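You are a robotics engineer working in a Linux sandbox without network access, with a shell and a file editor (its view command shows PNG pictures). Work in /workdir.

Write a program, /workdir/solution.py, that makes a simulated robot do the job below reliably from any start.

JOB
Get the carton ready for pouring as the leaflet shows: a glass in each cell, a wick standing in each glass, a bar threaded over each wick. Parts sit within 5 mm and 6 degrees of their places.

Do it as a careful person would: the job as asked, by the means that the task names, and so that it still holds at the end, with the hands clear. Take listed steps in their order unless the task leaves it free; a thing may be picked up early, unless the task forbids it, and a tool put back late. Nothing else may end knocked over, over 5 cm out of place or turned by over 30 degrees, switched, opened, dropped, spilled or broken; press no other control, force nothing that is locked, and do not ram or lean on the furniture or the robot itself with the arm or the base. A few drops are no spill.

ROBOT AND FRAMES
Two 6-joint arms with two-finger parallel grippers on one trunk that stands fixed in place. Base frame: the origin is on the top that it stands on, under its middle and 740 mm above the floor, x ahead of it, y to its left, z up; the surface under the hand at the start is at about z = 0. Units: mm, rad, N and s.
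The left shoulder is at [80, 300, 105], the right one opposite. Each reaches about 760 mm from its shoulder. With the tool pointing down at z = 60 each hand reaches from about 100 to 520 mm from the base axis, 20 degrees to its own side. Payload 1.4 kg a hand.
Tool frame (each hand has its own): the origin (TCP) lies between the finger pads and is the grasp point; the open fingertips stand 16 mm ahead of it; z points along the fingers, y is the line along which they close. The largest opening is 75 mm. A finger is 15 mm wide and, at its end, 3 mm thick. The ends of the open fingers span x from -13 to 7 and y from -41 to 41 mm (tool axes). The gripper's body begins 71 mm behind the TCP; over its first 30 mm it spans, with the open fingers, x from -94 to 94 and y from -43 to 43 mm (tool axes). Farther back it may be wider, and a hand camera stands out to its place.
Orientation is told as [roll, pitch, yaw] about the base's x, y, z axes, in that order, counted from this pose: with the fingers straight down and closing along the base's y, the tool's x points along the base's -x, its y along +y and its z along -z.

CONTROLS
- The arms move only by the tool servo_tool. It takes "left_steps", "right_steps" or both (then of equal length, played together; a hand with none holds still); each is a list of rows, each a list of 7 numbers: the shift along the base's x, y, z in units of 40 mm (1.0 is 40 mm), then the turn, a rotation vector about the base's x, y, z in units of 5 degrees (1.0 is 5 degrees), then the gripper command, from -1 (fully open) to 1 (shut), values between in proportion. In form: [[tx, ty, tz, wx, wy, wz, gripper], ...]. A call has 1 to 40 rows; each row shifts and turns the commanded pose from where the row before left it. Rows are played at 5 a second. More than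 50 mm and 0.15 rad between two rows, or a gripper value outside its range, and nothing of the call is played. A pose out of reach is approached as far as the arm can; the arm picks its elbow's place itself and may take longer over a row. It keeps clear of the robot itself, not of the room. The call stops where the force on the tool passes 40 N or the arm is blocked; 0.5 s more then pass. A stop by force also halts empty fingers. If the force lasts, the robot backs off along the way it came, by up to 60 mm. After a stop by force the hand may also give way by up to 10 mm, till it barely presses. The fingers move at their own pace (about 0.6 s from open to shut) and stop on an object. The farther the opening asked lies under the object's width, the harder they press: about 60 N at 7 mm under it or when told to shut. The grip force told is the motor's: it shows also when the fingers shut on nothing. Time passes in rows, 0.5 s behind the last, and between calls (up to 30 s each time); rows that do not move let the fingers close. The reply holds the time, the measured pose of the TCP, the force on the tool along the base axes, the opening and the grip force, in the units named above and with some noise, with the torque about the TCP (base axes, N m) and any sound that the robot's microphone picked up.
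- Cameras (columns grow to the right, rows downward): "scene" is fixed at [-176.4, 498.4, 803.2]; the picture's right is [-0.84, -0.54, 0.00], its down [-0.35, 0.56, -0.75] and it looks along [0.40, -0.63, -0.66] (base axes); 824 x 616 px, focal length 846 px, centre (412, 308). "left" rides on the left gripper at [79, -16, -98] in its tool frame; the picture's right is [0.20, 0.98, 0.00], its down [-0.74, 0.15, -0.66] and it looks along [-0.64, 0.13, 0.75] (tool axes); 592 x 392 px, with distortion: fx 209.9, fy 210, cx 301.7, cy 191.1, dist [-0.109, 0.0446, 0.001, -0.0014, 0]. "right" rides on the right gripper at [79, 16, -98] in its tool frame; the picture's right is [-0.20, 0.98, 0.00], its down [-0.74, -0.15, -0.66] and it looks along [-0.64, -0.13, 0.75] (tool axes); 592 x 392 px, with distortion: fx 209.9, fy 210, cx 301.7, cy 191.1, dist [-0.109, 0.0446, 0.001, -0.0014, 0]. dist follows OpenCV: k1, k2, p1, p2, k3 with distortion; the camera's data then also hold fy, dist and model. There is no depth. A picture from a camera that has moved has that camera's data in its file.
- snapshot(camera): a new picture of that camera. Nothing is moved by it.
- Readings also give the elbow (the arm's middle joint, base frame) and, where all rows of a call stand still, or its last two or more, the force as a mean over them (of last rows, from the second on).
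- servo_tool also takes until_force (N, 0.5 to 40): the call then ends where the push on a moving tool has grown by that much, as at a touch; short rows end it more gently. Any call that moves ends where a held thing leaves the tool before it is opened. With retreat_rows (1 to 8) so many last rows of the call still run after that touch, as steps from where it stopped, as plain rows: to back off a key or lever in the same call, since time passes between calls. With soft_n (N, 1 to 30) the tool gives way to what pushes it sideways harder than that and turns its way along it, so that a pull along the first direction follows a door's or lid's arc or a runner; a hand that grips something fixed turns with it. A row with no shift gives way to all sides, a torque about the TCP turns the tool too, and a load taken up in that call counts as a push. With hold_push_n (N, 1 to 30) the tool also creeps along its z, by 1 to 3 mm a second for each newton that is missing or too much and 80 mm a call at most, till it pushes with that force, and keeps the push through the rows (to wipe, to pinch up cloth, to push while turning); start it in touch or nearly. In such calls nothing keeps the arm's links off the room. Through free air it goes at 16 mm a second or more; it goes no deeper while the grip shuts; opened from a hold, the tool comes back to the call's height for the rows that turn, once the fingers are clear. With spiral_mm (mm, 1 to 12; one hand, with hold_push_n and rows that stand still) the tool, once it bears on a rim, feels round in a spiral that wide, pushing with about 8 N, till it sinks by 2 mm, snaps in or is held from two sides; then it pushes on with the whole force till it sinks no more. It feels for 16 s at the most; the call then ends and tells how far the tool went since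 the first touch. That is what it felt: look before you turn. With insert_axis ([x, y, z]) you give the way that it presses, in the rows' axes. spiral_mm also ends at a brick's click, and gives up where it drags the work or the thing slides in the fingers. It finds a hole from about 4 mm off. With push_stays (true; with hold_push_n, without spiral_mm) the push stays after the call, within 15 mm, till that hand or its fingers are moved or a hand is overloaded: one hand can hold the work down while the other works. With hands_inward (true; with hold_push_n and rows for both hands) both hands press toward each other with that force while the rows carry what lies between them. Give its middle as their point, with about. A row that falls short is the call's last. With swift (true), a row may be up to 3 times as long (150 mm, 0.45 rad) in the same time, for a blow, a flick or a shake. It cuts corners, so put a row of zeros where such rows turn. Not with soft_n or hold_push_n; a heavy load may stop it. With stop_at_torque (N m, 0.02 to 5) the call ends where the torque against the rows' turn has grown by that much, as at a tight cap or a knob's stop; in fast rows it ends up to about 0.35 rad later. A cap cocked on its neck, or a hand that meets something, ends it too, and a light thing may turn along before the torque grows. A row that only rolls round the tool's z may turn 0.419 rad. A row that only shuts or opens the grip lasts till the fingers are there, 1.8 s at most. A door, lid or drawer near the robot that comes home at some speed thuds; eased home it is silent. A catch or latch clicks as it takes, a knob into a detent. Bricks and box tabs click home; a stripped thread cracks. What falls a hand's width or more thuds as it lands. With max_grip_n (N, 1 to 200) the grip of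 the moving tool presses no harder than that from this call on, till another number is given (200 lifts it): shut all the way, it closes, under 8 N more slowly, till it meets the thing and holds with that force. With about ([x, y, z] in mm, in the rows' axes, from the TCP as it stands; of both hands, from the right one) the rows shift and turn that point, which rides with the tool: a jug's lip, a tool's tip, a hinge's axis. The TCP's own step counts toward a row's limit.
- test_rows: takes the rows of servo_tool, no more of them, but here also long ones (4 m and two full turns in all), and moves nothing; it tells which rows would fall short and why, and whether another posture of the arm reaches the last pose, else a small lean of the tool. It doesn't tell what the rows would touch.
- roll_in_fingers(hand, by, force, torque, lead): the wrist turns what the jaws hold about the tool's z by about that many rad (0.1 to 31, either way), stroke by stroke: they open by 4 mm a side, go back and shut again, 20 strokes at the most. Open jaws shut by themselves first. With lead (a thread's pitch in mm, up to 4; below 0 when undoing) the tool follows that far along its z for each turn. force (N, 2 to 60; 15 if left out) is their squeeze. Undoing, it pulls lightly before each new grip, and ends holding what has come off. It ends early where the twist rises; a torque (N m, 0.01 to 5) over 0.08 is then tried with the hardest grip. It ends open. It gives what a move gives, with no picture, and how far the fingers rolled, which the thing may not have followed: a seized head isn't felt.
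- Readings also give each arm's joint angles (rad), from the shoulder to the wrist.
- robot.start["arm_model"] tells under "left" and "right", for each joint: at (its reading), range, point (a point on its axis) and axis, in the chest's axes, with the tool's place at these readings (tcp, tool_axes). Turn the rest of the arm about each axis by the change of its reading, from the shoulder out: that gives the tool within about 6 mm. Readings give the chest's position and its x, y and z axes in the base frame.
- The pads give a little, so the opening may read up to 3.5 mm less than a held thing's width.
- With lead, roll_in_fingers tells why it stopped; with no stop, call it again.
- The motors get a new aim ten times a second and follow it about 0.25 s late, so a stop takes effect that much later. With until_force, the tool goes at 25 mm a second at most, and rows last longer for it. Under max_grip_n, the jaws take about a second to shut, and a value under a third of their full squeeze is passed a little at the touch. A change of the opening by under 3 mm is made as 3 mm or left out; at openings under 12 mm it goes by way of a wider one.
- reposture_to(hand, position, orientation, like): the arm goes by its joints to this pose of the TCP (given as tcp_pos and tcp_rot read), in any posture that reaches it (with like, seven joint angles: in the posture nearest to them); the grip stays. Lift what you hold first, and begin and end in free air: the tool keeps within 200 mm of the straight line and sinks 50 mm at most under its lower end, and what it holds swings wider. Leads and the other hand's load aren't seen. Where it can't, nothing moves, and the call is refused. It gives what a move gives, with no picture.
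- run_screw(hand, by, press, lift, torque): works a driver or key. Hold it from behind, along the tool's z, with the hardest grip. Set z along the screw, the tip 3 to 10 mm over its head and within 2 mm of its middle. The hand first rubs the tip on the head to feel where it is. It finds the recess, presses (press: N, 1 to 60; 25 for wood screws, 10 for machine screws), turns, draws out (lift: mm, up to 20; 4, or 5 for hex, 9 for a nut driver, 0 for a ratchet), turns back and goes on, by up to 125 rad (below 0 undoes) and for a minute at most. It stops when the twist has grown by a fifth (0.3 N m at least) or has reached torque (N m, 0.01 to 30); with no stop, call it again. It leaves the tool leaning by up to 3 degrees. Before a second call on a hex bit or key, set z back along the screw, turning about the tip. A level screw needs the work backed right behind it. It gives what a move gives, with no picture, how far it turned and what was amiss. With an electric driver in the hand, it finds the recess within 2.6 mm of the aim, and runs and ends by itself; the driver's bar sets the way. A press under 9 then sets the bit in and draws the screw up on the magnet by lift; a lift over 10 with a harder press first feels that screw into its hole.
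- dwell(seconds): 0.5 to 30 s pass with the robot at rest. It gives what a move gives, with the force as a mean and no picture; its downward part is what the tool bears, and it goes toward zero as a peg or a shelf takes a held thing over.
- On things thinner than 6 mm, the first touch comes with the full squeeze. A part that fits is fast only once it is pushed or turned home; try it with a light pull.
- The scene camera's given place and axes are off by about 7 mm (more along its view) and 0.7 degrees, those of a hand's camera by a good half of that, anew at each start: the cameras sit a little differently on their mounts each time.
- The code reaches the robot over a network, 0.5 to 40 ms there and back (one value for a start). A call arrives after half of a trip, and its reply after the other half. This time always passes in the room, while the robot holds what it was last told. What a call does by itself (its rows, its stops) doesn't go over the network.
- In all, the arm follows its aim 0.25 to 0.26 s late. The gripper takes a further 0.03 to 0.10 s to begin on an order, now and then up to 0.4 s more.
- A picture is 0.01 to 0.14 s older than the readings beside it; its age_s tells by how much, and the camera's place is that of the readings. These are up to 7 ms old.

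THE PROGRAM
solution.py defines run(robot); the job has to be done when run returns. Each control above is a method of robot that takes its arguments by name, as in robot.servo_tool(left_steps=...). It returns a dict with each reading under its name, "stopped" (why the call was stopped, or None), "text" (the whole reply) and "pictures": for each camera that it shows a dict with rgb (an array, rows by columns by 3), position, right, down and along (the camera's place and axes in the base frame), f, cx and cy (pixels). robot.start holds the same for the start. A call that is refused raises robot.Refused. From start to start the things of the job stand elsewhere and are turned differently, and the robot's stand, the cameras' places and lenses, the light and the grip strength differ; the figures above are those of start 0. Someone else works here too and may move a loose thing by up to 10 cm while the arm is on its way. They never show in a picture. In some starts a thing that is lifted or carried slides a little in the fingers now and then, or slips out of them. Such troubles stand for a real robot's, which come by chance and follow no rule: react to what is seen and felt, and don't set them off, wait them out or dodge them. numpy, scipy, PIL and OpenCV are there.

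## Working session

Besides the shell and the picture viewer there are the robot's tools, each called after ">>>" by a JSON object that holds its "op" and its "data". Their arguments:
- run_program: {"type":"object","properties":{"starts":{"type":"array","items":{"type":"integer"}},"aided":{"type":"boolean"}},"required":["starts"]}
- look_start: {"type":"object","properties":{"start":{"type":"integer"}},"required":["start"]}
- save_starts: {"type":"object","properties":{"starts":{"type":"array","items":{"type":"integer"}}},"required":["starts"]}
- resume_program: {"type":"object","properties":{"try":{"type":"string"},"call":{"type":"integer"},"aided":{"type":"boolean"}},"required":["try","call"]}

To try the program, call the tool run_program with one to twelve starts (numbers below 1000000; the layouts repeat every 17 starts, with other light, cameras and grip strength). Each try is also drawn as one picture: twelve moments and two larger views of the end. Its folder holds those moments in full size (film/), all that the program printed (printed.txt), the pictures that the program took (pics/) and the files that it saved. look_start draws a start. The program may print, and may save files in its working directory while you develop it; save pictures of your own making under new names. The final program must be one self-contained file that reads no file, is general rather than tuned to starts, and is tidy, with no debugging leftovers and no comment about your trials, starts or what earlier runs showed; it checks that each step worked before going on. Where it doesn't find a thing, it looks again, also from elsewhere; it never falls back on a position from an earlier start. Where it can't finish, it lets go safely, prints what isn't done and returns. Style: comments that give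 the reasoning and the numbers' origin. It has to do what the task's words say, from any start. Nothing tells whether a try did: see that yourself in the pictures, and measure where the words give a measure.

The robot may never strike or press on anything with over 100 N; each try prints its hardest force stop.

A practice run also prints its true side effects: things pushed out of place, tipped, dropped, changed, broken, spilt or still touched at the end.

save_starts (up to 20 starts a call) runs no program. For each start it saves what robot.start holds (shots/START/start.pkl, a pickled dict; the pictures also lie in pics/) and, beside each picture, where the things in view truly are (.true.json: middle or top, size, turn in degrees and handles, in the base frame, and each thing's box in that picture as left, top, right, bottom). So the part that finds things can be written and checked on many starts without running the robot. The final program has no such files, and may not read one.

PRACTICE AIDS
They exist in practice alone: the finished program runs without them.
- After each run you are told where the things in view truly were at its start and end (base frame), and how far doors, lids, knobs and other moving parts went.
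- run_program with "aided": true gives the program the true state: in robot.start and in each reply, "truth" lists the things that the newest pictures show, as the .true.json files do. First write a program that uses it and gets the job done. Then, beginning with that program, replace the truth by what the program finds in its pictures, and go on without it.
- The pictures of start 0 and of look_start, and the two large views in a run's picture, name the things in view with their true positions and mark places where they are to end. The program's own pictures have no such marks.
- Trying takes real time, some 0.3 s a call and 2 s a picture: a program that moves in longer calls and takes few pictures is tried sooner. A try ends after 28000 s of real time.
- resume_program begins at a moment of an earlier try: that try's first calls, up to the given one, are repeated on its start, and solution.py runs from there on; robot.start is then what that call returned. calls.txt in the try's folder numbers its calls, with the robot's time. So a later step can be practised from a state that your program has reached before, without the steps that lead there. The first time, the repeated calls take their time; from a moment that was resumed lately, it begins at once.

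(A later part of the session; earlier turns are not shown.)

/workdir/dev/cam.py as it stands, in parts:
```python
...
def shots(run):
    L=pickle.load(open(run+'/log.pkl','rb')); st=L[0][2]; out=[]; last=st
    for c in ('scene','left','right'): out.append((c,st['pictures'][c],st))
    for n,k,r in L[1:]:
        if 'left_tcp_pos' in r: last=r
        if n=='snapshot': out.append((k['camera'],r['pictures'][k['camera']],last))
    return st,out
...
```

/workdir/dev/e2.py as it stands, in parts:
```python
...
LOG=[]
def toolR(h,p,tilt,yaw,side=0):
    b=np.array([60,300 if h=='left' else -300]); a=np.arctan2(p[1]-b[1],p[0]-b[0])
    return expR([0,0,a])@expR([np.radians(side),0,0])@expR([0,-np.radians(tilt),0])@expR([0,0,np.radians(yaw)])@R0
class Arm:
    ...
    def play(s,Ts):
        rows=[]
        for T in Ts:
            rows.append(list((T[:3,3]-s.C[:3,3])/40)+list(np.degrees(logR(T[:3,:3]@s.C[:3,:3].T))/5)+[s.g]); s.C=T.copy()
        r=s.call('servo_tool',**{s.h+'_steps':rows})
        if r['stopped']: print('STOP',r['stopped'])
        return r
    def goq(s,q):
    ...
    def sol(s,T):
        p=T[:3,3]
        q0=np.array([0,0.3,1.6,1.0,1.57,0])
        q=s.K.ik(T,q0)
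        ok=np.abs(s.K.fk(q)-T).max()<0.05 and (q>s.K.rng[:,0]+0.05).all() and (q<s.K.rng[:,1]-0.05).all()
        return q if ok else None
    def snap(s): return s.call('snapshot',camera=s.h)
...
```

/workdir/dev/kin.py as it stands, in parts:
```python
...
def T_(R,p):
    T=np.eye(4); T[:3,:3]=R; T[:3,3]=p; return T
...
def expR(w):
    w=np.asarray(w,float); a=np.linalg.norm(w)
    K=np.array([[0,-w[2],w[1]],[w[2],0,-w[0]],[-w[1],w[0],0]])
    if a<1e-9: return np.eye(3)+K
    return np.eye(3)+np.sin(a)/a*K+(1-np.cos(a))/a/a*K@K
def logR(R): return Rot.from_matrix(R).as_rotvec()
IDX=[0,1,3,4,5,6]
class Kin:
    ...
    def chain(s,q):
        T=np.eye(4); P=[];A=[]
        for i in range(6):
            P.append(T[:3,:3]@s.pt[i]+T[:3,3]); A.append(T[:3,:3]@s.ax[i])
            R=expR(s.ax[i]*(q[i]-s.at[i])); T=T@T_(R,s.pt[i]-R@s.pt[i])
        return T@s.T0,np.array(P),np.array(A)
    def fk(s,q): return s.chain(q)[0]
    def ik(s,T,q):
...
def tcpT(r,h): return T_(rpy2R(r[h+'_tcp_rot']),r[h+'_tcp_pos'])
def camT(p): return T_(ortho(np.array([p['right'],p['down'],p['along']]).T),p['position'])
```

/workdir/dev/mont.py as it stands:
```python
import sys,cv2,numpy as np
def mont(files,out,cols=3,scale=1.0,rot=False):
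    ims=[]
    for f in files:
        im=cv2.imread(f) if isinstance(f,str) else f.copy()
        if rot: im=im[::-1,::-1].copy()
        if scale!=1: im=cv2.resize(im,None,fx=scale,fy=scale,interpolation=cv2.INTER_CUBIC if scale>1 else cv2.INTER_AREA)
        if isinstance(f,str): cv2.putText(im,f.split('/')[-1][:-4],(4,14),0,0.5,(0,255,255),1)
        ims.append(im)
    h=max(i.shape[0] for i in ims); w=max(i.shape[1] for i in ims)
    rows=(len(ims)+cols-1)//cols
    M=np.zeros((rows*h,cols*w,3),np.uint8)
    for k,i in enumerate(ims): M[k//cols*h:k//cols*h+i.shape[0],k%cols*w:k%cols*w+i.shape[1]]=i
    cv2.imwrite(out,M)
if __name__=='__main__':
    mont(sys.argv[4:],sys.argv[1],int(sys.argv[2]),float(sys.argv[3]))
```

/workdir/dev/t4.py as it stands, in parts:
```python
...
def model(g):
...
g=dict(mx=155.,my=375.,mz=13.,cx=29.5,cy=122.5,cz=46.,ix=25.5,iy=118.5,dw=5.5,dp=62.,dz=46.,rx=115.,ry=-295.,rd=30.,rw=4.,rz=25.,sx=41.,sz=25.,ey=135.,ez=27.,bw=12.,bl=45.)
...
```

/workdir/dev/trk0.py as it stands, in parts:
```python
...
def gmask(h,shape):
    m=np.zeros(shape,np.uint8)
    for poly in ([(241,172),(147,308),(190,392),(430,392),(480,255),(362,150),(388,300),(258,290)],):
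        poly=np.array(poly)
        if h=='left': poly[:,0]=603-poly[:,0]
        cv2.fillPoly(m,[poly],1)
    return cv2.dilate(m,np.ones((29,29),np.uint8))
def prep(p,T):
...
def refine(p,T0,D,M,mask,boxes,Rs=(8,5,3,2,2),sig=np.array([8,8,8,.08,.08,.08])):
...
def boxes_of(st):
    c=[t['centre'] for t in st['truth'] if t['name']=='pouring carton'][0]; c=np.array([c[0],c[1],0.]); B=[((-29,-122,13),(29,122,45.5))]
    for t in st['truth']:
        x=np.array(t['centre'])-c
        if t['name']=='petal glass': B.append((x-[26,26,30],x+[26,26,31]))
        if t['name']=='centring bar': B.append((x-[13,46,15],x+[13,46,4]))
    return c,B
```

```bash
cd /workdir; cat > dev/t5.py <<'EOF'
import sys,os; os.environ['GAM']='2.2'; sys.path.insert(0,'dev')
from t4 import *
g.update(mx=155.1,my=375.5,cx=29.22,cy=122.15,ix=25.8,iy=118.83,dw=4.65,dp=61.96,dz=45.6,rx=114.2,ry=-295.2,rw=3.2,rz=24.5,sx=40.1,sz=20.4,ey=135.,ez=26.85,bw=11.62,bl=44.33)
M=model(g)
_s=trk0.search
def s2(*a):
    o,s=_s(*a); return o+0.2,s
trk0.search=s2
for run in sys.argv[1:]:
    st,S=shots(run); c,B=boxes_of(st); B=[(lo,hi) if hi[2]!=32 else (np.array(lo)+[1.5,1.5,12],np.array(hi)-[1.5,1.5,1.5]) for lo,hi in B]
    F=pickle.load(open(run+'/fit0.pkl','rb')); out=[]
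    Ks={h:Kin(st,h) for h in ('left','right')}
    # command track
    L=pickle.load(open(run+'/log.pkl','rb')); C={h:tcpT(st,h) for h in Ks}; cm=[None]*3
    for n,k,r in L[1:]:
        for h in Ks:
            for row in k.get(h+'_steps',[]):
                C[h][:3,3]+=np.array(row[:3])*40; C[h][:3,:3]=expR(np.radians(np.array(row[3:6])*5))@C[h][:3,:3]
        if n=='snapshot': cm.append(C.get(k['camera'],np.eye(4)).copy())
    for f in F:
        h,p,r=S[f['i']]; n,D=prep(p,f['T']); f.update(refine(p,f['T'],D,M,gmask(h,D.shape),B,Rs=(3,2.5,2.5,2,2)))
        q=Ks[h].ik(tcpT(r,h),np.array(r[h+'_joint angles'])[IDX])
        out.append(dict(h=h,i=f['i'],T=T_(f['T'][:3,:3],f['T'][:3,3]+c),H=f['H'],n=f['w'].sum(),wm=f['w'].mean(),Tr=camT(p),tcp=tcpT(r,h),q=q,qr=np.array(r[h+'_joint angles'])[IDX],qc=Ks[h].ik(cm[f['i']],q)))
    pickle.dump((Ks,out),open(run+'/poses.pkl','wb'))
EOF
export OMP_NUM_THREADS=1; python3 dev/t5.py runs/003_start{0,2} & python3 dev/t5.py runs/003_start{9,11}; wait
cat > dev/t6.py <<'EOF'
import sys,pickle; sys.path.insert(0,'dev')
from kin import *
np.set_printoptions(precision=2,suppress=True,linewidth=200)
def tw(A,P,x): return np.r_[np.cross(A,x-P),A]
MASS=[(1,.7),(2,1.0),(3,.5),(4,.4),(5,.7)]
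def grav(K,q):
    T,P,A=K.chain(q); com=[(P[1]+P[2])/2,(P[2]+P[3])/2,(P[3]+P[4])/2,(P[4]+P[5])/2,T[:3,3]+T[:3,:3]@[-40,0,-85]]
    tau=np.zeros(6)
    for (j,m),c in zip(MASS,com):
        for i in range(j+1): tau[i]+=A[i]@np.cross(c-P[i],[0,0,-9.81*m])/1000
    return tau
def design(K,f,use):
    T,P,A=K.chain(f['q']); x=f['Tr'][:3,3]; R=f['Tr'][:3,:3]; cols=[];sg=[]
    J=[tw(A[i],P[i],x) for i in range(6)]; tau=grav(K,f['q']); f['tau']=tau; f['J']=np.array(J).T
    cols+=J; sg+=[.05]*6
    for i in range(3): cols.append(np.r_[T[:3,i],0,0,0]); sg.append(5)
    for i in range(3): cols.append(np.r_[0,0,0,T[:3,i]]); sg.append(.01)
    if 'g' in use: cols+=[J[i]*tau[i] for i in range(1,6)]; sg+=[.02]*5
    if 's' in use: cols+=[J[i]*np.tanh(tau[i]/0.03) for i in range(1,6)]; sg+=[.02]*5
    if 'd' in use: cols+=[J[i]*np.sign(f['qc']-f['q'])[i] for i in range(6)]; sg+=[.02]*6
    if 'l' in use: cols+=[J[i]*(f['q'][i]-[0,0,1.6,1,1.57,0][i]) for i in range(6)]; sg+=[.02]*6
    if 'b' in use:
        for e in np.eye(3): cols.append(np.r_[e,0,0,0]); sg.append(3)
        for e in np.eye(3)[:2]: cols.append(tw(e,P[0],x)); sg.append(.01)
    if 'k' in use:
        for i in range(1,5):
            u=P[i+1]-P[i]; u/=np.linalg.norm(u); v=np.cross(A[i],u); v/=np.linalg.norm(v)
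            cols+=[np.r_[u,0,0,0],np.r_[A[i],0,0,0],tw(u,P[i],x),tw(v,P[i],x)]; sg+=[2,2,.01,.01]
    return np.array(cols).T,np.array(sg)
def fit(K,F,use):
    D=[design(K,f,use) for f in F]; sg=D[0][1]; wt=np.ones(len(F))
    Y=[np.r_[f['T'][:3,3]-f['Tr'][:3,3],logR(f['T'][:3,:3]@f['Tr'][:3,:3].T)] for f in F]
    W=[np.linalg.inv(np.linalg.inv(f['H']/0.6**2+1e-6*np.eye(6))+np.diag([.3]*3+[.002]*3)**2) for f in F]
    for it in range(5):
        A=np.diag(1/sg**2)+sum(a*d[0].T@w@d[0] for d,w,a in zip(D,W,wt)); x=np.linalg.solve(A,sum(a*d[0].T@w@y for d,w,y,a in zip(D,W,Y,wt)))
        E=np.array([y-d[0]@x for d,y in zip(D,Y)]); m=np.array([e@w@e for e,w in zip(E,W)]); wt=1/(1+m/(3*np.median(m)))
    return x,E,m
if __name__=='__main__':
  for run in sys.argv[1:]:
    Ks,out=pickle.load(open(run+'/poses.pkl','rb'))
    for h in ('right',):
        F=[f for f in out if f['h']==h and f['n']>130 and f['wm']>0.45]
        for use in ('','g','gs','gd','gsd','gsdl','gsdb','gsdbk'):
            x,E,m=fit(Ks[h],F,use); md=1.48*np.median(abs(E),0)
            print(run[-3:],h,len(F),use.ljust(6),'chi %.1f'%np.median(m),md[:3],md[3:]*1e3)
            if use=='gsd': print('   off',x[:6]*1e3,'mount',x[6:9],x[9:12]*1e3,'\n   g',x[12:17]*1e3,'s',x[17:22]*1e3,'d',x[22:28]*1e3)
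EOF
python3 dev/t6.py runs/003_start{0,2,9,11}
```

```text
rt0 right 58        chi 213.0 [2.6  4.08 2.7 ] [ 7.69  6.28 15.33]
rt0 right 58 g      chi 181.4 [2.09 4.14 1.78] [ 9.09  6.02 13.78]
rt0 right 58 gs     chi 164.7 [2.03 4.28 1.67] [ 7.49  5.36 11.59]
rt0 right 58 gd     chi 133.0 [2.22 3.86 1.31] [7.09 5.45 8.17]
rt0 right 58 gsd    chi 128.2 [2.07 3.81 1.25] [6.9  5.74 9.3 ]
   off [  6.33 -39.33  79.51 -58.38  -9.64  33.92] mount [-0.49 -3.67 -3.43] [ -6.96  -8.89 -13.34] 
   g [  2.89 -10.02  23.03  -3.34  -1.82] s [-6.29 12.72  3.37  1.82 12.67] d [-0.93 -3.07 -3.27 -1.51 -4.1  -9.51]
rt0 right 58 gsdl   chi 91.5 [1.66 3.08 1.1 ] [ 7.19  6.01 12.  ]
rt0 right 58 gsdb   chi 24.5 [0.69 1.09 0.51] [2.75 3.2  9.15]
rt0 right 58 gsdbk  chi 22.5 [0.61 1.01 0.52] [2.78 2.84 9.12]
rt2 right 60        chi 85.6 [1.63 2.84 1.66] [8.28 5.58 5.1 ]
rt2 right 60 g      chi 59.5 [1.35 3.1  0.99] [8.05 7.24 4.85]
rt2 right 60 gs     chi 63.6 [1.35 3.15 0.95] [8.74 7.23 4.73]
rt2 right 60 gd     chi 58.3 [1.23 3.33 0.91] [9.09 6.92 3.41]
rt2 right 60 gsd    chi 59.8 [1.23 3.3  0.87] [8.69 6.87 3.75]
   off [ 22.31 -27.49  72.64 -19.51  32.78  -7.77] mount [ 1.19 -2.3  -3.96] [-7.42 -3.55  0.22] 
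   g [ 1.71 -8.39 14.2  -6.29 -1.16] s [ -4.4   11.62 -27.77   1.25   5.86] d [-0.64 -0.32 -0.93 -0.08 -1.77 -2.59]
rt2 right 60 gsdl   chi 39.4 [1.25 2.43 0.84] [8.11 5.64 6.46]
rt2 right 60 gsdb   chi 4.1 [0.51 0.37 0.29] [1.15 1.37 2.6 ]
rt2 right 60 gsdbk  chi 3.8 [0.47 0.41 0.23] [1.25 1.45 2.66]
rt9 right 56        chi 183.4 [2.94 3.98 2.96] [6.66 7.2  7.62]
rt9 right 56 g      chi 126.5 [2.05 4.03 1.64] [7.16 9.14 6.57]
rt9 right 56 gs     chi 120.9 [1.9  4.18 1.59] [7.25 8.61 4.47]
rt9 right 56 gd     chi 112.8 [2.19 3.99 1.69] [7.63 8.53 4.47]
rt9 right 56 gsd    chi 107.8 [2.15 4.05 1.6 ] [7.48 9.   4.62]
   off [  8.04 -34.36  76.05 -30.35 -10.77  21.52] mount [ 4.23  0.62 -0.11] [-2.19 -6.42 -6.62] 
   g [  2.92 -10.17  20.96  -2.69  -0.92] s [ -5.5   12.17 -21.87   1.59  13.83] d [ 0.54 -1.22 -2.52 -1.04 -2.14 -3.55]
rt9 right 56 gsdl   chi 79.5 [1.54 2.91 1.24] [ 6.29  7.59 10.97]
rt9 right 56 gsdb   chi 5.5 [0.46 0.49 0.53] [1.79 2.18 3.12]
rt9 right 56 gsdbk  chi 5.3 [0.44 0.54 0.53] [1.55 2.29 2.72]
t11 right 58        chi 305.8 [3.72 6.04 2.17] [8.74 5.07 4.15]
t11 right 58 g      chi 240.3 [3.3  5.84 1.52] [11.13  7.29  4.16]
t11 right 58 gs     chi 251.2 [3.33 5.85 1.51] [11.08  7.26  4.02]
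t11 right 58 gd     chi 227.3 [3.32 5.4  1.6 ] [10.86  6.04  4.12]
t11 right 58 gsd    chi 225.1 [3.31 5.39 1.55] [11.15  5.92  4.09]
   off [ -19.55   37.67 -168.6    37.09   -6.68   37.15] mount [-2.68  3.91  8.13] [ -0.99  -0.37 -31.29] 
   g [-2.24 26.29 -9.65 -2.05  2.49] s [  6.03 -26.98  45.99  -0.82  -2.02] d [-5.14  0.33  2.06 -2.07  0.36 -4.11]
t11 right 58 gsdl   chi 174.3 [2.36 3.87 1.22] [ 8.68  4.63 16.84]
t11 right 58 gsdb   chi 5.6 [0.36 0.48 0.3 ] [1.35 1.65 2.83]
t11 right 58 gsdbk  chi 4.6 [0.44 0.48 0.25] [1.21 1.5  2.76]
```

```bash
cd /workdir; cat > dev/t7.py <<'EOF'
import sys; sys.path.insert(0,'dev')
from t6 import *
np.set_printoptions(precision=1,suppress=True,linewidth=200)
for run in sys.argv[1:]:
    Ks,out=pickle.load(open(run+'/poses.pkl','rb'))
    for h in ('right','left'):
        F=[f for f in out if f['h']==h and f['n']>130 and f['wm']>0.45]
        x,E,m=fit(Ks[h],F,'gsdb')
        print(run[-3:],h,'%.1f'%np.median(m),'off',x[:6]*1e3,'mount',x[6:9],x[9:12]*1e3,'base',x[28:31],x[31:]*1e3,'\n   g',x[12:17]*1e3,'s',x[17:22]*1e3,'d',x[22:28]*1e3)
run='runs/003_start0'; h='right'
Ks,out=pickle.load(open(run+'/poses.pkl','rb'));F=[f for f in out if f['h']==h and f['n']>130 and f['wm']>0.45]
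x,E,m=fit(Ks[h],F,'gsdb')
rows=[]
for f,e in zip(F,E):
    dq=np.linalg.solve(f['J'],e)+np.r_[0,x[12:17]*f['tau'][1:]+x[17:22]*np.tanh(f['tau'][1:]/.03)]+x[22:28]*np.sign(f['qc']-f['q'])
    rows.append((f['tau'][5],dq*1e3,f['tau'],(f['qc']-f['q'])*1e3))
for r in sorted(rows,key=lambda r:r[0]): print(r[1],np.round(r[2][1:],2).tolist(),r[3].round().astype(int))
EOF
python3 dev/t7.py runs/003_start{0,2,9,11}
```

```text
rt0 right 24.5 off [ -0.8  -1.  -12.5 -62.3 -15.7  12.9] mount [-2.2 -0.9  0.2] [-6.6 -5.7  1.5] base [-8.  -2.2 -0.5] [ -0.  -13.8] 
   g [ 0.9  2.9  8.  13.6 -0.8] s [-0.2 -2.  23.2 -0.   7. ] d [ -3.1  -1.9  -1.3  -2.2  -4.1 -10. ]
rt0 left 16.2 off [ -5.6   1.7  49.   17.4 -11.8  26.2] mount [ 0.1 -0.6 -2.8] [-6.3 -6.3 -1.7] base [7.6 2.3 0.2] [ -8.8 -12.1] 
   g [ 1.5 -6.7 14.3  9.1  0.2] s [0.3 7.8 2.8 0.5 8.3] d [ -4.4  -1.1   0.9  -3.3  -4.7 -13.7]
rt2 right 4.1 off [  9.4   4.    1.9 -31.9  28.  -19.9] mount [ 0.3 -2.1  1.1] [-7.1 -0.1  0.3] base [-4.4  2.6 -1. ] [  1.4 -22. ] 
   g [ 0.6  0.6  5.5 11.5 -0.2] s [0.6 0.3 6.4 0.9 5.6] d [-2.5 -0.3 -0.5 -1.  -1.9 -2.6]
rt2 left 5.2 off [ -7.9   0.5  -1.4  48.3 -23.9  28.4] mount [ 1.2 -4.2  2. ] [-4.6 -2.2  0.8] base [ 9.8  4.7 -2.6] [ 3.1 -4. ] 
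   g [ 0.7 -0.7 10.9 -0.1  0.3] s [ 0.1 -0.2  7.7  2.1  6.7] d [-3.3 -1.  -0.1 -1.1 -2.  -4.3]
rt9 right 5.5 off [ -4.4   4.9   7.3 -44.1 -22.2   5.9] mount [2.2 2.7 3.8] [-0.7  0.8 -1. ] base [-8.1 -2.1 -0.5] [ -3.  -16.5] 
   g [ 0.5 -1.8  9.9 10.   0.1] s [0.8 1.2 4.6 1.  5.9] d [-2.5 -0.4 -1.1 -1.4 -2.2 -3.1]
rt9 left 5.0 off [ -6.9   0.3  -0.2 -49.  -28.5 -36.5] mount [-5.1  0.9  6.1] [-4.8 -8.4  1.6] base [-15.4   0.9  -4.4] [  0.7 -15.7] 
   g [ 1.  -2.   7.8 12.4  0.1] s [ 0.1 -0.  -7.8 -0.6  3.9] d [-1.8 -1.2 -0.8 -1.4 -2.4 -5.2]
t11 right 5.6 off [-0.2  2.7 -6.5 56.1 -8.7 28.1] mount [-1.5  6.5 -0.2] [-0.  -3.9 -2. ] base [17.2 -2.9 -5.7] [ -3.9 -16. ] 
   g [ 1.   0.6  9.6  9.1 -0.1] s [ 0.4 -1.  17.4  0.9  3.9] d [-2.  -0.8 -0.3 -1.2 -1.8 -3. ]
t11 left 2.9 off [-10.1   1.1  11.9  17.9 -19.5 -19.9] mount [-2.6  1.6  2.4] [ 1.6 -2.3  0. ] base [ 7.5 -1.6  0.4] [ -3.2 -15. ] 
   g [ 1.   0.5  7.  12.9 -0. ] s [0.2 1.9 2.9 0.9 2.3] d [-3.3 -0.9 -0.2 -0.8 -1.5 -4.2]
[ 2.8 -2.8 14.6 30.2  9.7 -9. ] [1.55, 5.96, 0.99, 0.08, -0.01] [  4  -6  13 -15 -16  18]
[27.7  2.4 13.  30.1 19.7 -0.7] [5.05, 6.05, 0.85, 0.15, -0.01] [ -4 -10  12 -19 -23  19]
[ -4.4   3.5  12.   32.    3.8 -17.2] [3.89, 5.9, 0.75, 0.2, -0.01] [  2 -19  19 -20 -14  30]
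[-0.8 -1.1 15.4 25.2  6.5 12.7] [1.63, 5.77, 0.71, 0.27, -0.01] [-11  -2  13  16 -24 -34]
[-0.4  4.5 10.8 25.6  6.2 -8. ] [2.1, 5.46, 0.37, 0.28, -0.01] [ -4 -10  13  10 -15  10]
[-1.4  1.6 18.7 22.5  1.8 -2. ] [6.67, 5.5, 0.36, 0.22, -0.01] [  1  11 -17  12  10   6]
[-3.7  5.6 12.6 30.9  3.2 -8.4] [2.41, 5.61, 0.49, 0.23, -0.01] [ -8   8 -17  14 -21 -17]
[ 3.6  3.9 12.9 22.7  8.9 15.6] [3.68, 5.37, 0.28, 0.21, -0.01] [ -7  -9   1  16 -23 -32]
[ -4.7  -0.3  17.4  33.1   0.7 -10.8] [5.92, 6.21, 1.02, 0.01, -0.01] [  3  13  10 -15  11  14]
[ -6.2   9.    9.5  31.5   0.8 -18.9] [8.07, 5.42, 0.28, 0.24, -0.01] [  0  20 -25  -8   8  25]
[ -5.3   4.8  10.9  28.6  -1.9 -22.7] [3.89, 5.72, 0.57, -0.15, -0.01] [  9  10  -2   7 -11  33]
[  2.   11.2   7.9  22.3  -4.4 -20.4] [4.87, 5.79, 0.63, 0.01, -0.01] [ -3 -17  11  24  10  28]
[  4.2   6.4  11.5  28.9   3.6 -17.3] [4.44, 5.72, 0.56, 0.05, -0.01] [ -2 -14  14 -14 -12  28]
[ 2.7 11.5 10.2 31.6  6.2 -0.9] [4.41, 5.72, 0.56, 0.04, -0.01] [ -3 -10  11 -16 -18 -11]
[ -8.4  -1.5  18.3  16.9  -5.9 -19.7] [4.72, 5.7, 0.63, 0.13, -0.0] [  8  13 -18  22  19  30]
[  0.9   2.5  12.2  24.4   1.4 -28.2] [1.21, 5.72, 0.76, -0.07, -0.0] [ -6  -3  13  12 -12  23]
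[ 5.   4.9 11.5 28.3  6.8 -9.4] [2.95, 5.54, 0.45, 0.06, -0.0] [ -6 -13  17   5 -17  10]
[ 2.7  8.8 13.7 30.6  3.3  0.5] [6.38, 5.69, 0.54, 0.02, -0.0] [  1 -11   8 -12  -9   0]
[ -3.4  -2.   21.4  26.6   3.3 -14.7] [6.22, 5.69, 0.54, 0.02, -0.0] [  2  10 -19  -7  -8  24]
[ 1.3  5.3 11.8 35.1 -3.2 17.1] [4.12, 5.92, 0.8, 0.17, -0.0] [  3 -13   8 -13   7 -20]
[ 7.   2.9 13.2 26.8  8.  15.5] [3.35, 5.7, 0.64, 0.04, -0.0] [ -4  -7   7  16 -16 -15]
[ -4.4   4.8  11.2  32.5 -11.8  -3. ] [1.38, 5.78, 0.79, -0.13, -0.0] [  0  -2   8 -18  15   6]
[  3.8   5.7   8.9  29.7 -11.1 -22.8] [4.9, 5.8, 0.64, -0.12, -0.0] [ -7 -14  10  10  15  26]
[ -1.2   4.1  14.6  27.9   1.2 -15.6] [5.42, 5.75, 0.58, 0.02, -0.0] [  0 -14  10   3   9  25]
[ -4.4   0.9  19.7  26.4   4.  -15.1] [5.34, 5.69, 0.54, 0.01, -0.0] [  3  18 -24 -10 -12  20]
[ 1.2 10.7 16.1 26.9  5.   0.1] [5.5, 5.67, 0.51, 0.02, -0.0] [  2  -6 -17 -12  -8   5]
[-0.9 12.8 14.6 28.2  3.2  0.2] [4.95, 5.67, 0.51, 0.01, -0.0] [  4  -5 -18  -8 -10  10]
[ 5.6  3.  11.1 33.9 -7.2 17.5] [1.07, 5.78, 0.88, -0.19, -0.0] [-12   1  10 -18   8 -30]
[ -3.4   1.8  17.3  28.6   9.  -17.7] [4.81, 5.68, 0.53, 0.0, -0.0] [  7  14 -20 -11 -16  31]
[  2.8   8.2  13.   19.1   2.9 -18.8] [6.9, 5.24, 0.05, 0.21, -0.0] [ -6  17 -17  10 -18  28]
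[-3.6  0.2 18.8 19.8 -1.5 -2.5] [7.62, 5.34, 0.16, 0.02, -0.0] [  5  15 -27  17   8   7]
[-4.3  3.6 16.9 24.2 -1.4 -2.2] [6.78, 5.34, 0.16, 0.01, -0.0] [  8  18 -24  14   4  13]
[-3.1  1.9 16.8 24.7 -0.1 -1.5] [6.3, 5.32, 0.15, 0.01, -0.0] [11 10 -2 -5 -1 15]
[  1.1   7.9  12.3  32.7   2.4 -21.9] [4.62, 5.77, 0.66, -0.01, 0.0] [ -5 -14  16 -18 -11  22]
[ 2.2  3.7 17.5 22.1  1.1  0.6] [7.5, 5.35, 0.17, -0.03, 0.0] [ -5  21 -35  23 -15  -5]
[ 3.9 -0.4 14.7 22.6  2.5  1.7] [6.55, 5.38, 0.2, -0.03, 0.0] [ -4  12   0  16 -13 -12]
[-27.6 -27.3  48.2  15.7 -18.5 -39.6] [7.33, 5.56, 0.52, -0.05, 0.0] [  1  16 -22  22   9  19]
[  4.1   5.3  12.2  15.2 -10.3  17.2] [3.88, 5.25, 0.06, -0.23, 0.0] [ -1  10 -14  16  21 -19]
[ -7.    5.5  12.7  20.5  -6.3 -21.5] [0.91, 5.77, 0.87, -0.2, 0.0] [ 3 -3 11 16 11 26]
[-5.5  7.6 12.9 29.6 -4.3 15.5] [6.32, 5.7, 0.54, -0.03, 0.0] [  3 -12  -2  -1   8 -30]
[-3.1  9.4  9.5 32.5 -3.3 -1.6] [6.26, 5.7, 0.55, -0.03, 0.0] [ 7 -4  4 -8  8  6]
[ 3.1  5.9 16.  28.3  3.1  6.7] [6.02, 5.66, 0.52, -0.06, 0.0] [ -2  -7  -2 -11 -17 -15]
[ 1.9  3.9 11.6 27.5  4.1  9.6] [2.29, 5.54, 0.56, -0.01, 0.0] [ -2  -6  13   6 -11 -20]
[-3.8 15.9 13.4 31.7 -3.7 -0.6] [5.22, 5.7, 0.54, -0.03, 0.01] [  9  -6   4 -10  12   6]
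[ 0.8 -0.3 18.4 35.5 -2.2 14.5] [3.36, 6.11, 0.98, 0.0, 0.01] [  2 -10  11 -23   8 -16]
[ 4.9 12.8  9.3 29.3 -2.4 12.9] [5.25, 5.72, 0.56, -0.03, 0.01] [ -1  -7   6   1   8 -19]
[ 2.4  7.2 13.  37.3 11.6 11.7] [3.92, 6.06, 0.88, 0.12, 0.01] [ -3  -1   3 -19 -16 -24]
[-6.2  2.9 19.6 25.8 -6.6 -2. ] [7.68, 5.47, 0.38, -0.13, 0.01] [  3  11 -10  -3  22  11]
[ 5.1  1.7 20.2 20.8 -2.  -3.7] [7.37, 5.51, 0.46, -0.14, 0.01] [ -4  19 -31  24   9  13]
[ 1.5  4.3 14.1 28.4 -0.1 16.6] [2.11, 5.86, 0.81, -0.07, 0.01] [ -2  13 -23  15   7 -20]
[-3.   4.3 14.4 33.7 -1.4 16. ] [5.15, 5.97, 0.8, -0.16, 0.01] [  4  16 -18 -10  11 -25]
[ 6.4  7.3 12.5 31.7 -3.6 21.4] [2.72, 5.68, 0.51, -0.16, 0.01] [ -3  -5   9 -18  17 -26]
[ 5.2 -0.7 24.3 27.   9.3 -9.9] [5.95, 5.83, 0.73, 0.0, 0.01] [  0  22 -30  -2 -19  20]
[-4.6 -0.8 23.7 17.6 -0.3  3.9] [8.38, 5.34, 0.23, -0.18, 0.01] [  7  21 -30  19 -13 -12]
[ -3.8  -0.3  18.2  24.  -12.7  -3.6] [3.63, 5.71, 0.59, -0.24, 0.01] [ -2  16 -28  -5  16 -11]
[ 0.9  6.8 14.3 27.4 -6.9 -6.3] [3.48, 5.87, 0.73, -0.16, 0.01] [  1  10 -23  -2  20  17]
[-1.   5.3 16.1 33.  -1.   9.8] [5.03, 6.15, 0.96, -0.13, 0.01] [ -3  10 -19 -16 -11 -18]
[ 4.3  8.6 11.7 28.7 -0.  17. ] [1.98, 5.93, 0.94, -0.1, 0.01] [  5 -10  16  12  22 -19]
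```

```bash
cd /workdir; python3 -c "
import cv2,sys,numpy as np
sys.path.insert(0,'dev')
from mont import mont
def crop(f,x,y,w,h,s,g=1.8): return cv2.resize((255*(cv2.imread(f)[y:y+h,x:x+w]/255.)**(1/g)).astype(np.uint8),None,fx=s,fy=s,interpolation=cv2.INTER_CUBIC)
mont([crop('runs/002_start0/pics/112_right.png',135,135,360,257,2),crop('runs/002_start0/pics/097_right.png',135,135,360,257,2),crop('shots/9/pics/000_scene.png',250,0,220,170,3),crop('shots/12/pics/000_scene.png',400,50,220,170,3),crop('shots/14/pics/000_scene.png',480,50,220,170,3),crop('shots/16/pics/000_scene.png',90,330,220,170,3)],'pics/a.png',2)
"
```

```text
(no output)
```

View /workdir/pics/a.png

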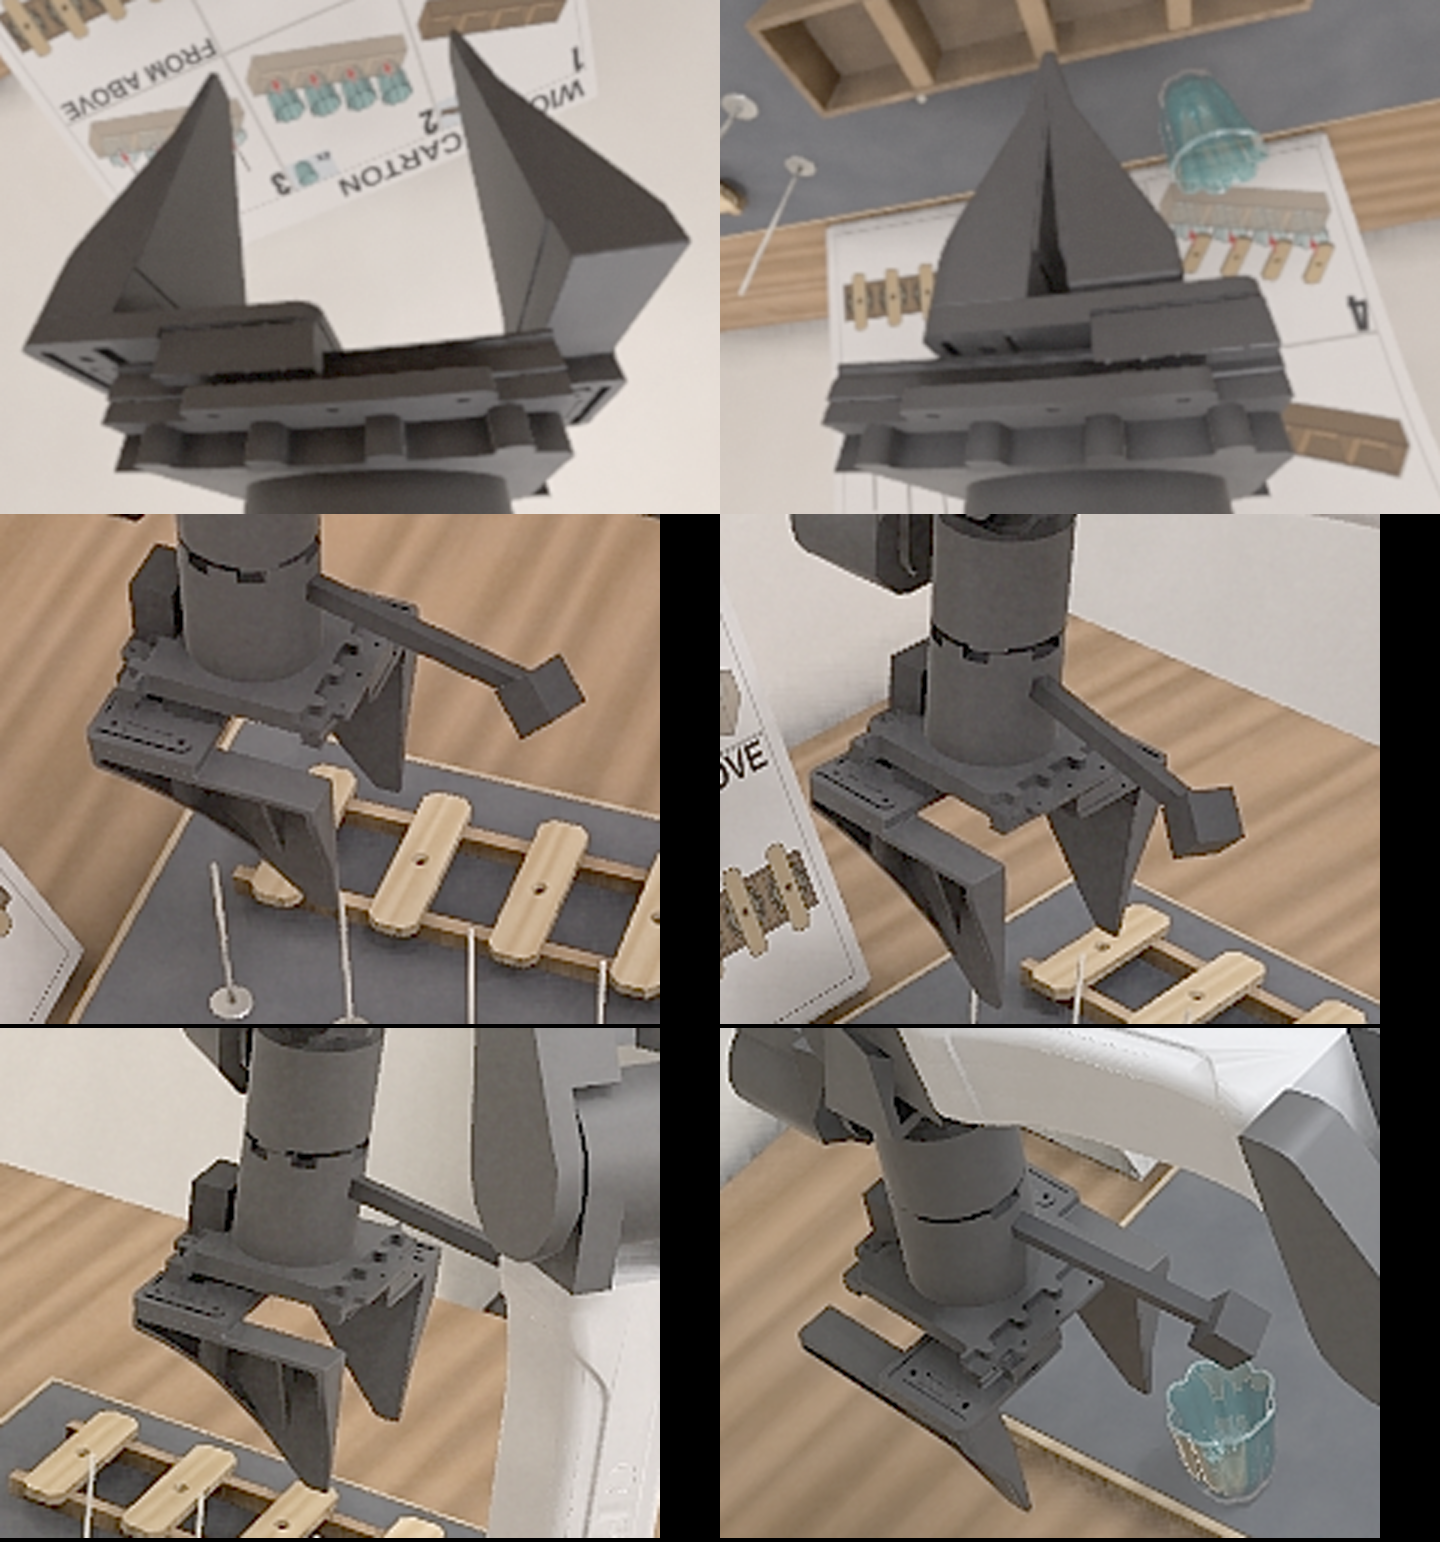

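```bash
cd /workdir; python3 - <<'EOF'
s=open('dev/e2.py').read()
s=s[:s.index('def run')]
open('dev/arm0.py','w').write(s)
EOF
cat > dev/e3.py <<'EOF'
def run(robot):
    LOG.append(('start',{},robot.start))
    rng=np.random.default_rng(1)
    try:
        for h in ('left','right'):
            a=Arm(robot,h)
            p=a.C[:3,3].copy(); p[2]=170
            a.goq(a.sol(T_(toolR(h,p,20,0),p)))
            p=np.array([330,300 if h=='left' else -300,260.])
            a.goq(a.sol(T_(toolR(h,p,75,0),p)))
            for gap in (75,60,45,24,0,75):
                a.g=1-2*gap/75; a.play([a.C]); a.play([a.C]); a.snap()
        p=np.array([330,-170,150.]); q0=a.sol(T_(toolR(h,p,15,-25),p)); a.goq(q0)
        def jq(qs,tag):
            r=a.play([a.K.fk(q) for q in qs]); a.q=qs[-1].copy(); LOG.append(('tag',dict(tag=tag,q=a.q),{}))
        for i in range(4): jq([q0],'hold')
        for sg in (1,-1):
            for i in range(24): jq([a.q+sg*.003],'step3')
        for i in range(3): jq([a.q],'hold')
        for n,d in ((10,.06),(10,-.06),(20,.06),(20,-.06),(4,.06),(4,-.06)):
            jq([a.q+d*(i+1)/n for i in range(n)],'ramp%d'%n); jq([a.q],'hold'); jq([a.q]*3,'hold')
        db=np.array([5,19,16,12,10,10])*1e-3
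        for k in range(8):
            c=q0+rng.normal(size=6)*.01
            jq([c+db*1.8*(1-i/24)*[1,1,-1,-1][i%4] for i in range(24)]+[c],'dith4')
        for k in range(8):
            c=q0+rng.normal(size=6)*.01
            jq([c+db*2.5*(1-i/16)*[1,-1][i%2] for i in range(16)]+[c],'dith2')
    finally: pickle.dump(LOG,open('log.pkl','wb'))
EOF
cat dev/kin.py dev/arm0.py dev/e3.py > solution.py
```

```text
(no output)
```

>>> {"op": "run_program", "data": {"starts": [0,2,11]}}

```text
start 0: the program crashed; ended at 102 s after 115 calls; force stops 0; side effects: none; picture: runs/004_start0/film.png
truly, at the start (base frame, mm): petal glass middle [248.0, 32.0, 43.0], turned -2.0 degrees; long wick middle [225.0, -365.0, 59.0], turned -90.0 degrees; centring bar middle [225.0, -465.0, 28.0], turned -90.0 degrees; petal glass middle [156.0, 25.0, 43.0], turned 49.0 degrees; long wick middle [285.0, -365.0, 59.0], turned -90.0 degrees; centring bar middle [285.0, -465.0, 28.0], turned -90.0 degrees; petal glass middle [313.0, 172.0, 43.0], turned 80.0 degrees; long wick middle [345.0, -365.0, 59.0], turned -90.0 degrees; centring bar middle [345.0, -465.0, 28.0], turned -90.0 degrees; petal glass middle [410.0, -97.0, 43.0], turned -88.0 degrees; long wick middle [405.0, -365.0, 59.0], turned -90.0 degrees; centring bar middle [405.0, -465.0, 28.0], turned -90.0 degrees; pouring carton middle [315.0, -170.0, 30.0], turned -90.0 degrees; dark grey work board middle [315.0, -170.0, 14.0], turned -90.0 degrees; wicking leaflet middle [590.0, -198.0, 133.0], turned -90.0 degrees
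truly, at the end (base frame, mm): petal glass middle [248.0, 32.0, 43.0], turned -2.0 degrees; long wick middle [225.0, -365.0, 59.0], turned -90.0 degrees; centring bar middle [225.0, -465.0, 28.0], turned -90.0 degrees; petal glass middle [156.0, 25.0, 43.0], turned 49.0 degrees; long wick middle [285.0, -365.0, 59.0], turned -90.0 degrees; centring bar middle [285.0, -465.0, 28.0], turned -90.0 degrees; petal glass middle [313.0, 172.0, 43.0], turned 80.0 degrees; long wick middle [345.0, -365.0, 59.0], turned -90.0 degrees; centring bar middle [345.0, -465.0, 28.0], turned -90.0 degrees; petal glass middle [410.0, -97.0, 43.0], turned -88.0 degrees; long wick middle [405.0, -365.0, 59.0], turned -90.0 degrees; centring bar middle [405.0, -465.0, 28.0], turned -90.0 degrees; pouring carton middle [315.0, -170.0, 30.0], turned -90.0 degrees; dark grey work board middle [315.0, -170.0, 14.0], turned -90.0 degrees; wicking leaflet middle [590.0, -198.0, 133.0], turned -90.0 degrees
Traceback (most recent call last):
  File "solution.py", line 99, in run
    jq([c+db*1.8*(1-i/24)*[1,1,-1,-1][i%4] for i in range(24)]+[c],'dith4')
    ~~^^^^^^^^^^^^^^^^^^^^^^^^^^^^^^^^^^^^^^^^^^^^^^^^^^^^^^^^^^^^^^^^^^^^^
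  File "solution.py", line 89, in jq
    r=a.play([a.K.fk(q) for q in qs]); a.q=qs[-1].copy(); LOG.append(('tag',dict(tag=tag,q=a.q),{}))
  File "solution.py", line 56, in play
    r=s.call('servo_tool',**{s.h+'_steps':rows})
  File "solution.py", line 51, in call
    r=getattr(s.r,name)(**k); LOG.append((name,k,r)); return r
Refused: row 3 steps farther than a row can; nothing moved

start 2: the program crashed; ended at 99 s after 115 calls; force stops 0; side effects: none; picture: runs/004_start2/film.png
truly, at the start (base frame, mm): petal glass middle [307.0, 159.0, 43.0], turned -54.0 degrees; long wick middle [275.0, -415.0, 59.0], turned -90.0 degrees; centring bar middle [275.0, -515.0, 28.0], turned -90.0 degrees; petal glass middle [263.0, -29.0, 43.0], turned -115.0 degrees; long wick middle [335.0, -415.0, 59.0], turned -90.0 degrees; centring bar middle [335.0, -515.0, 28.0], turned -90.0 degrees; petal glass middle [402.0, 127.0, 43.0], turned -130.0 degrees; long wick middle [395.0, -415.0, 59.0], turned -90.0 degrees; centring bar middle [395.0, -515.0, 28.0], turned -90.0 degrees; petal glass middle [463.0, -79.0, 43.0], turned 75.0 degrees; long wick middle [455.0, -415.0, 59.0], turned -90.0 degrees; centring bar middle [455.0, -515.0, 28.0], turned -90.0 degrees; pouring carton middle [365.0, -220.0, 30.0], turned -90.0 degrees; dark grey work board middle [365.0, -220.0, 14.0], turned -90.0 degrees
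truly, at the end (base frame, mm): petal glass middle [307.0, 159.0, 43.0], turned -54.0 degrees; long wick middle [275.0, -415.0, 59.0], turned -90.0 degrees; centring bar middle [275.0, -515.0, 28.0], turned -90.0 degrees; petal glass middle [263.0, -29.0, 43.0], turned -115.0 degrees; long wick middle [335.0, -415.0, 59.0], turned -90.0 degrees; centring bar middle [335.0, -515.0, 28.0], turned -90.0 degrees; petal glass middle [402.0, 127.0, 43.0], turned -130.0 degrees; long wick middle [395.0, -415.0, 59.0], turned -90.0 degrees; centring bar middle [395.0, -515.0, 28.0], turned -90.0 degrees; petal glass middle [463.0, -79.0, 43.0], turned 75.0 degrees; long wick middle [455.0, -415.0, 59.0], turned -90.0 degrees; centring bar middle [455.0, -515.0, 28.0], turned -90.0 degrees; pouring carton middle [365.0, -220.0, 30.0], turned -90.0 degrees; dark grey work board middle [365.0, -220.0, 14.0], turned -90.0 degrees; wicking leaflet middle [635.0, -220.0, 133.0], turned -90.0 degrees
Traceback (most recent call last):
  File "solution.py", line 99, in run
    jq([c+db*1.8*(1-i/24)*[1,1,-1,-1][i%4] for i in range(24)]+[c],'dith4')
    ~~^^^^^^^^^^^^^^^^^^^^^^^^^^^^^^^^^^^^^^^^^^^^^^^^^^^^^^^^^^^^^^^^^^^^^
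  File "solution.py", line 89, in jq
    r=a.play([a.K.fk(q) for q in qs]); a.q=qs[-1].copy(); LOG.append(('tag',dict(tag=tag,q=a.q),{}))
  File "solution.py", line 56, in play
    r=s.call('servo_tool',**{s.h+'_steps':rows})
  File "solution.py", line 51, in call
    r=getattr(s.r,name)(**k); LOG.append((name,k,r)); return r
Refused: row 3 steps farther than a row can; nothing moved

start 11: the program crashed; ended at 104 s after 115 calls; force stops 0; side effects: none; picture: runs/004_start11/film.png
truly, at the start (base frame, mm): petal glass middle [160.0, 45.0, 43.0], turned -34.0 degrees; long wick middle [225.0, -415.0, 59.0], turned -90.0 degrees; centring bar middle [225.0, -515.0, 28.0], turned -90.0 degrees; petal glass middle [189.0, -94.0, 43.0], turned 32.0 degrees; long wick middle [285.0, -415.0, 59.0], turned -90.0 degrees; centring bar middle [285.0, -515.0, 28.0], turned -90.0 degrees; petal glass middle [535.0, 40.0, 21.0], turned -93.0 degrees; long wick middle [345.0, -415.0, 59.0], turned -90.0 degrees; centring bar middle [345.0, -515.0, 28.0], turned -90.0 degrees; petal glass middle [395.0, -328.0, 43.0], turned -142.0 degrees; long wick middle [405.0, -415.0, 59.0], turned -90.0 degrees; centring bar middle [405.0, -515.0, 28.0], turned -90.0 degrees; pouring carton middle [315.0, -220.0, 30.0], turned -90.0 degrees; dark grey work board middle [315.0, -220.0, 14.0], turned -90.0 degrees
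truly, at the end (base frame, mm): petal glass middle [160.0, 45.0, 43.0], turned -34.0 degrees; long wick middle [225.0, -415.0, 59.0], turned -90.0 degrees; centring bar middle [225.0, -515.0, 28.0], turned -90.0 degrees; petal glass middle [189.0, -94.0, 43.0], turned 32.0 degrees; long wick middle [285.0, -415.0, 59.0], turned -90.0 degrees; centring bar middle [285.0, -515.0, 28.0], turned -90.0 degrees; petal glass middle [535.0, 40.0, 21.0], turned -93.0 degrees; long wick middle [345.0, -415.0, 59.0], turned -90.0 degrees; centring bar middle [345.0, -515.0, 28.0], turned -90.0 degrees; petal glass middle [395.0, -328.0, 43.0], turned -142.0 degrees; long wick middle [405.0, -415.0, 59.0], turned -90.0 degrees; centring bar middle [405.0, -515.0, 28.0], turned -90.0 degrees; pouring carton middle [315.0, -220.0, 30.0], turned -90.0 degrees; dark grey work board middle [315.0, -220.0, 14.0], turned -90.0 degrees; wicking leaflet middle [593.0, -238.0, 133.0], turned -90.0 degrees
Traceback (most recent call last):
  File "solution.py", line 99, in run
    jq([c+db*1.8*(1-i/24)*[1,1,-1,-1][i%4] for i in range(24)]+[c],'dith4')
    ~~^^^^^^^^^^^^^^^^^^^^^^^^^^^^^^^^^^^^^^^^^^^^^^^^^^^^^^^^^^^^^^^^^^^^^
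  File "solution.py", line 89, in jq
    r=a.play([a.K.fk(q) for q in qs]); a.q=qs[-1].copy(); LOG.append(('tag',dict(tag=tag,q=a.q),{}))
  File "solution.py", line 56, in play
    r=s.call('servo_tool',**{s.h+'_steps':rows})
  File "solution.py", line 51, in call
    r=getattr(s.r,name)(**k); LOG.append((name,k,r)); return r
Refused: row 3 steps farther than a row can; nothing moved
```

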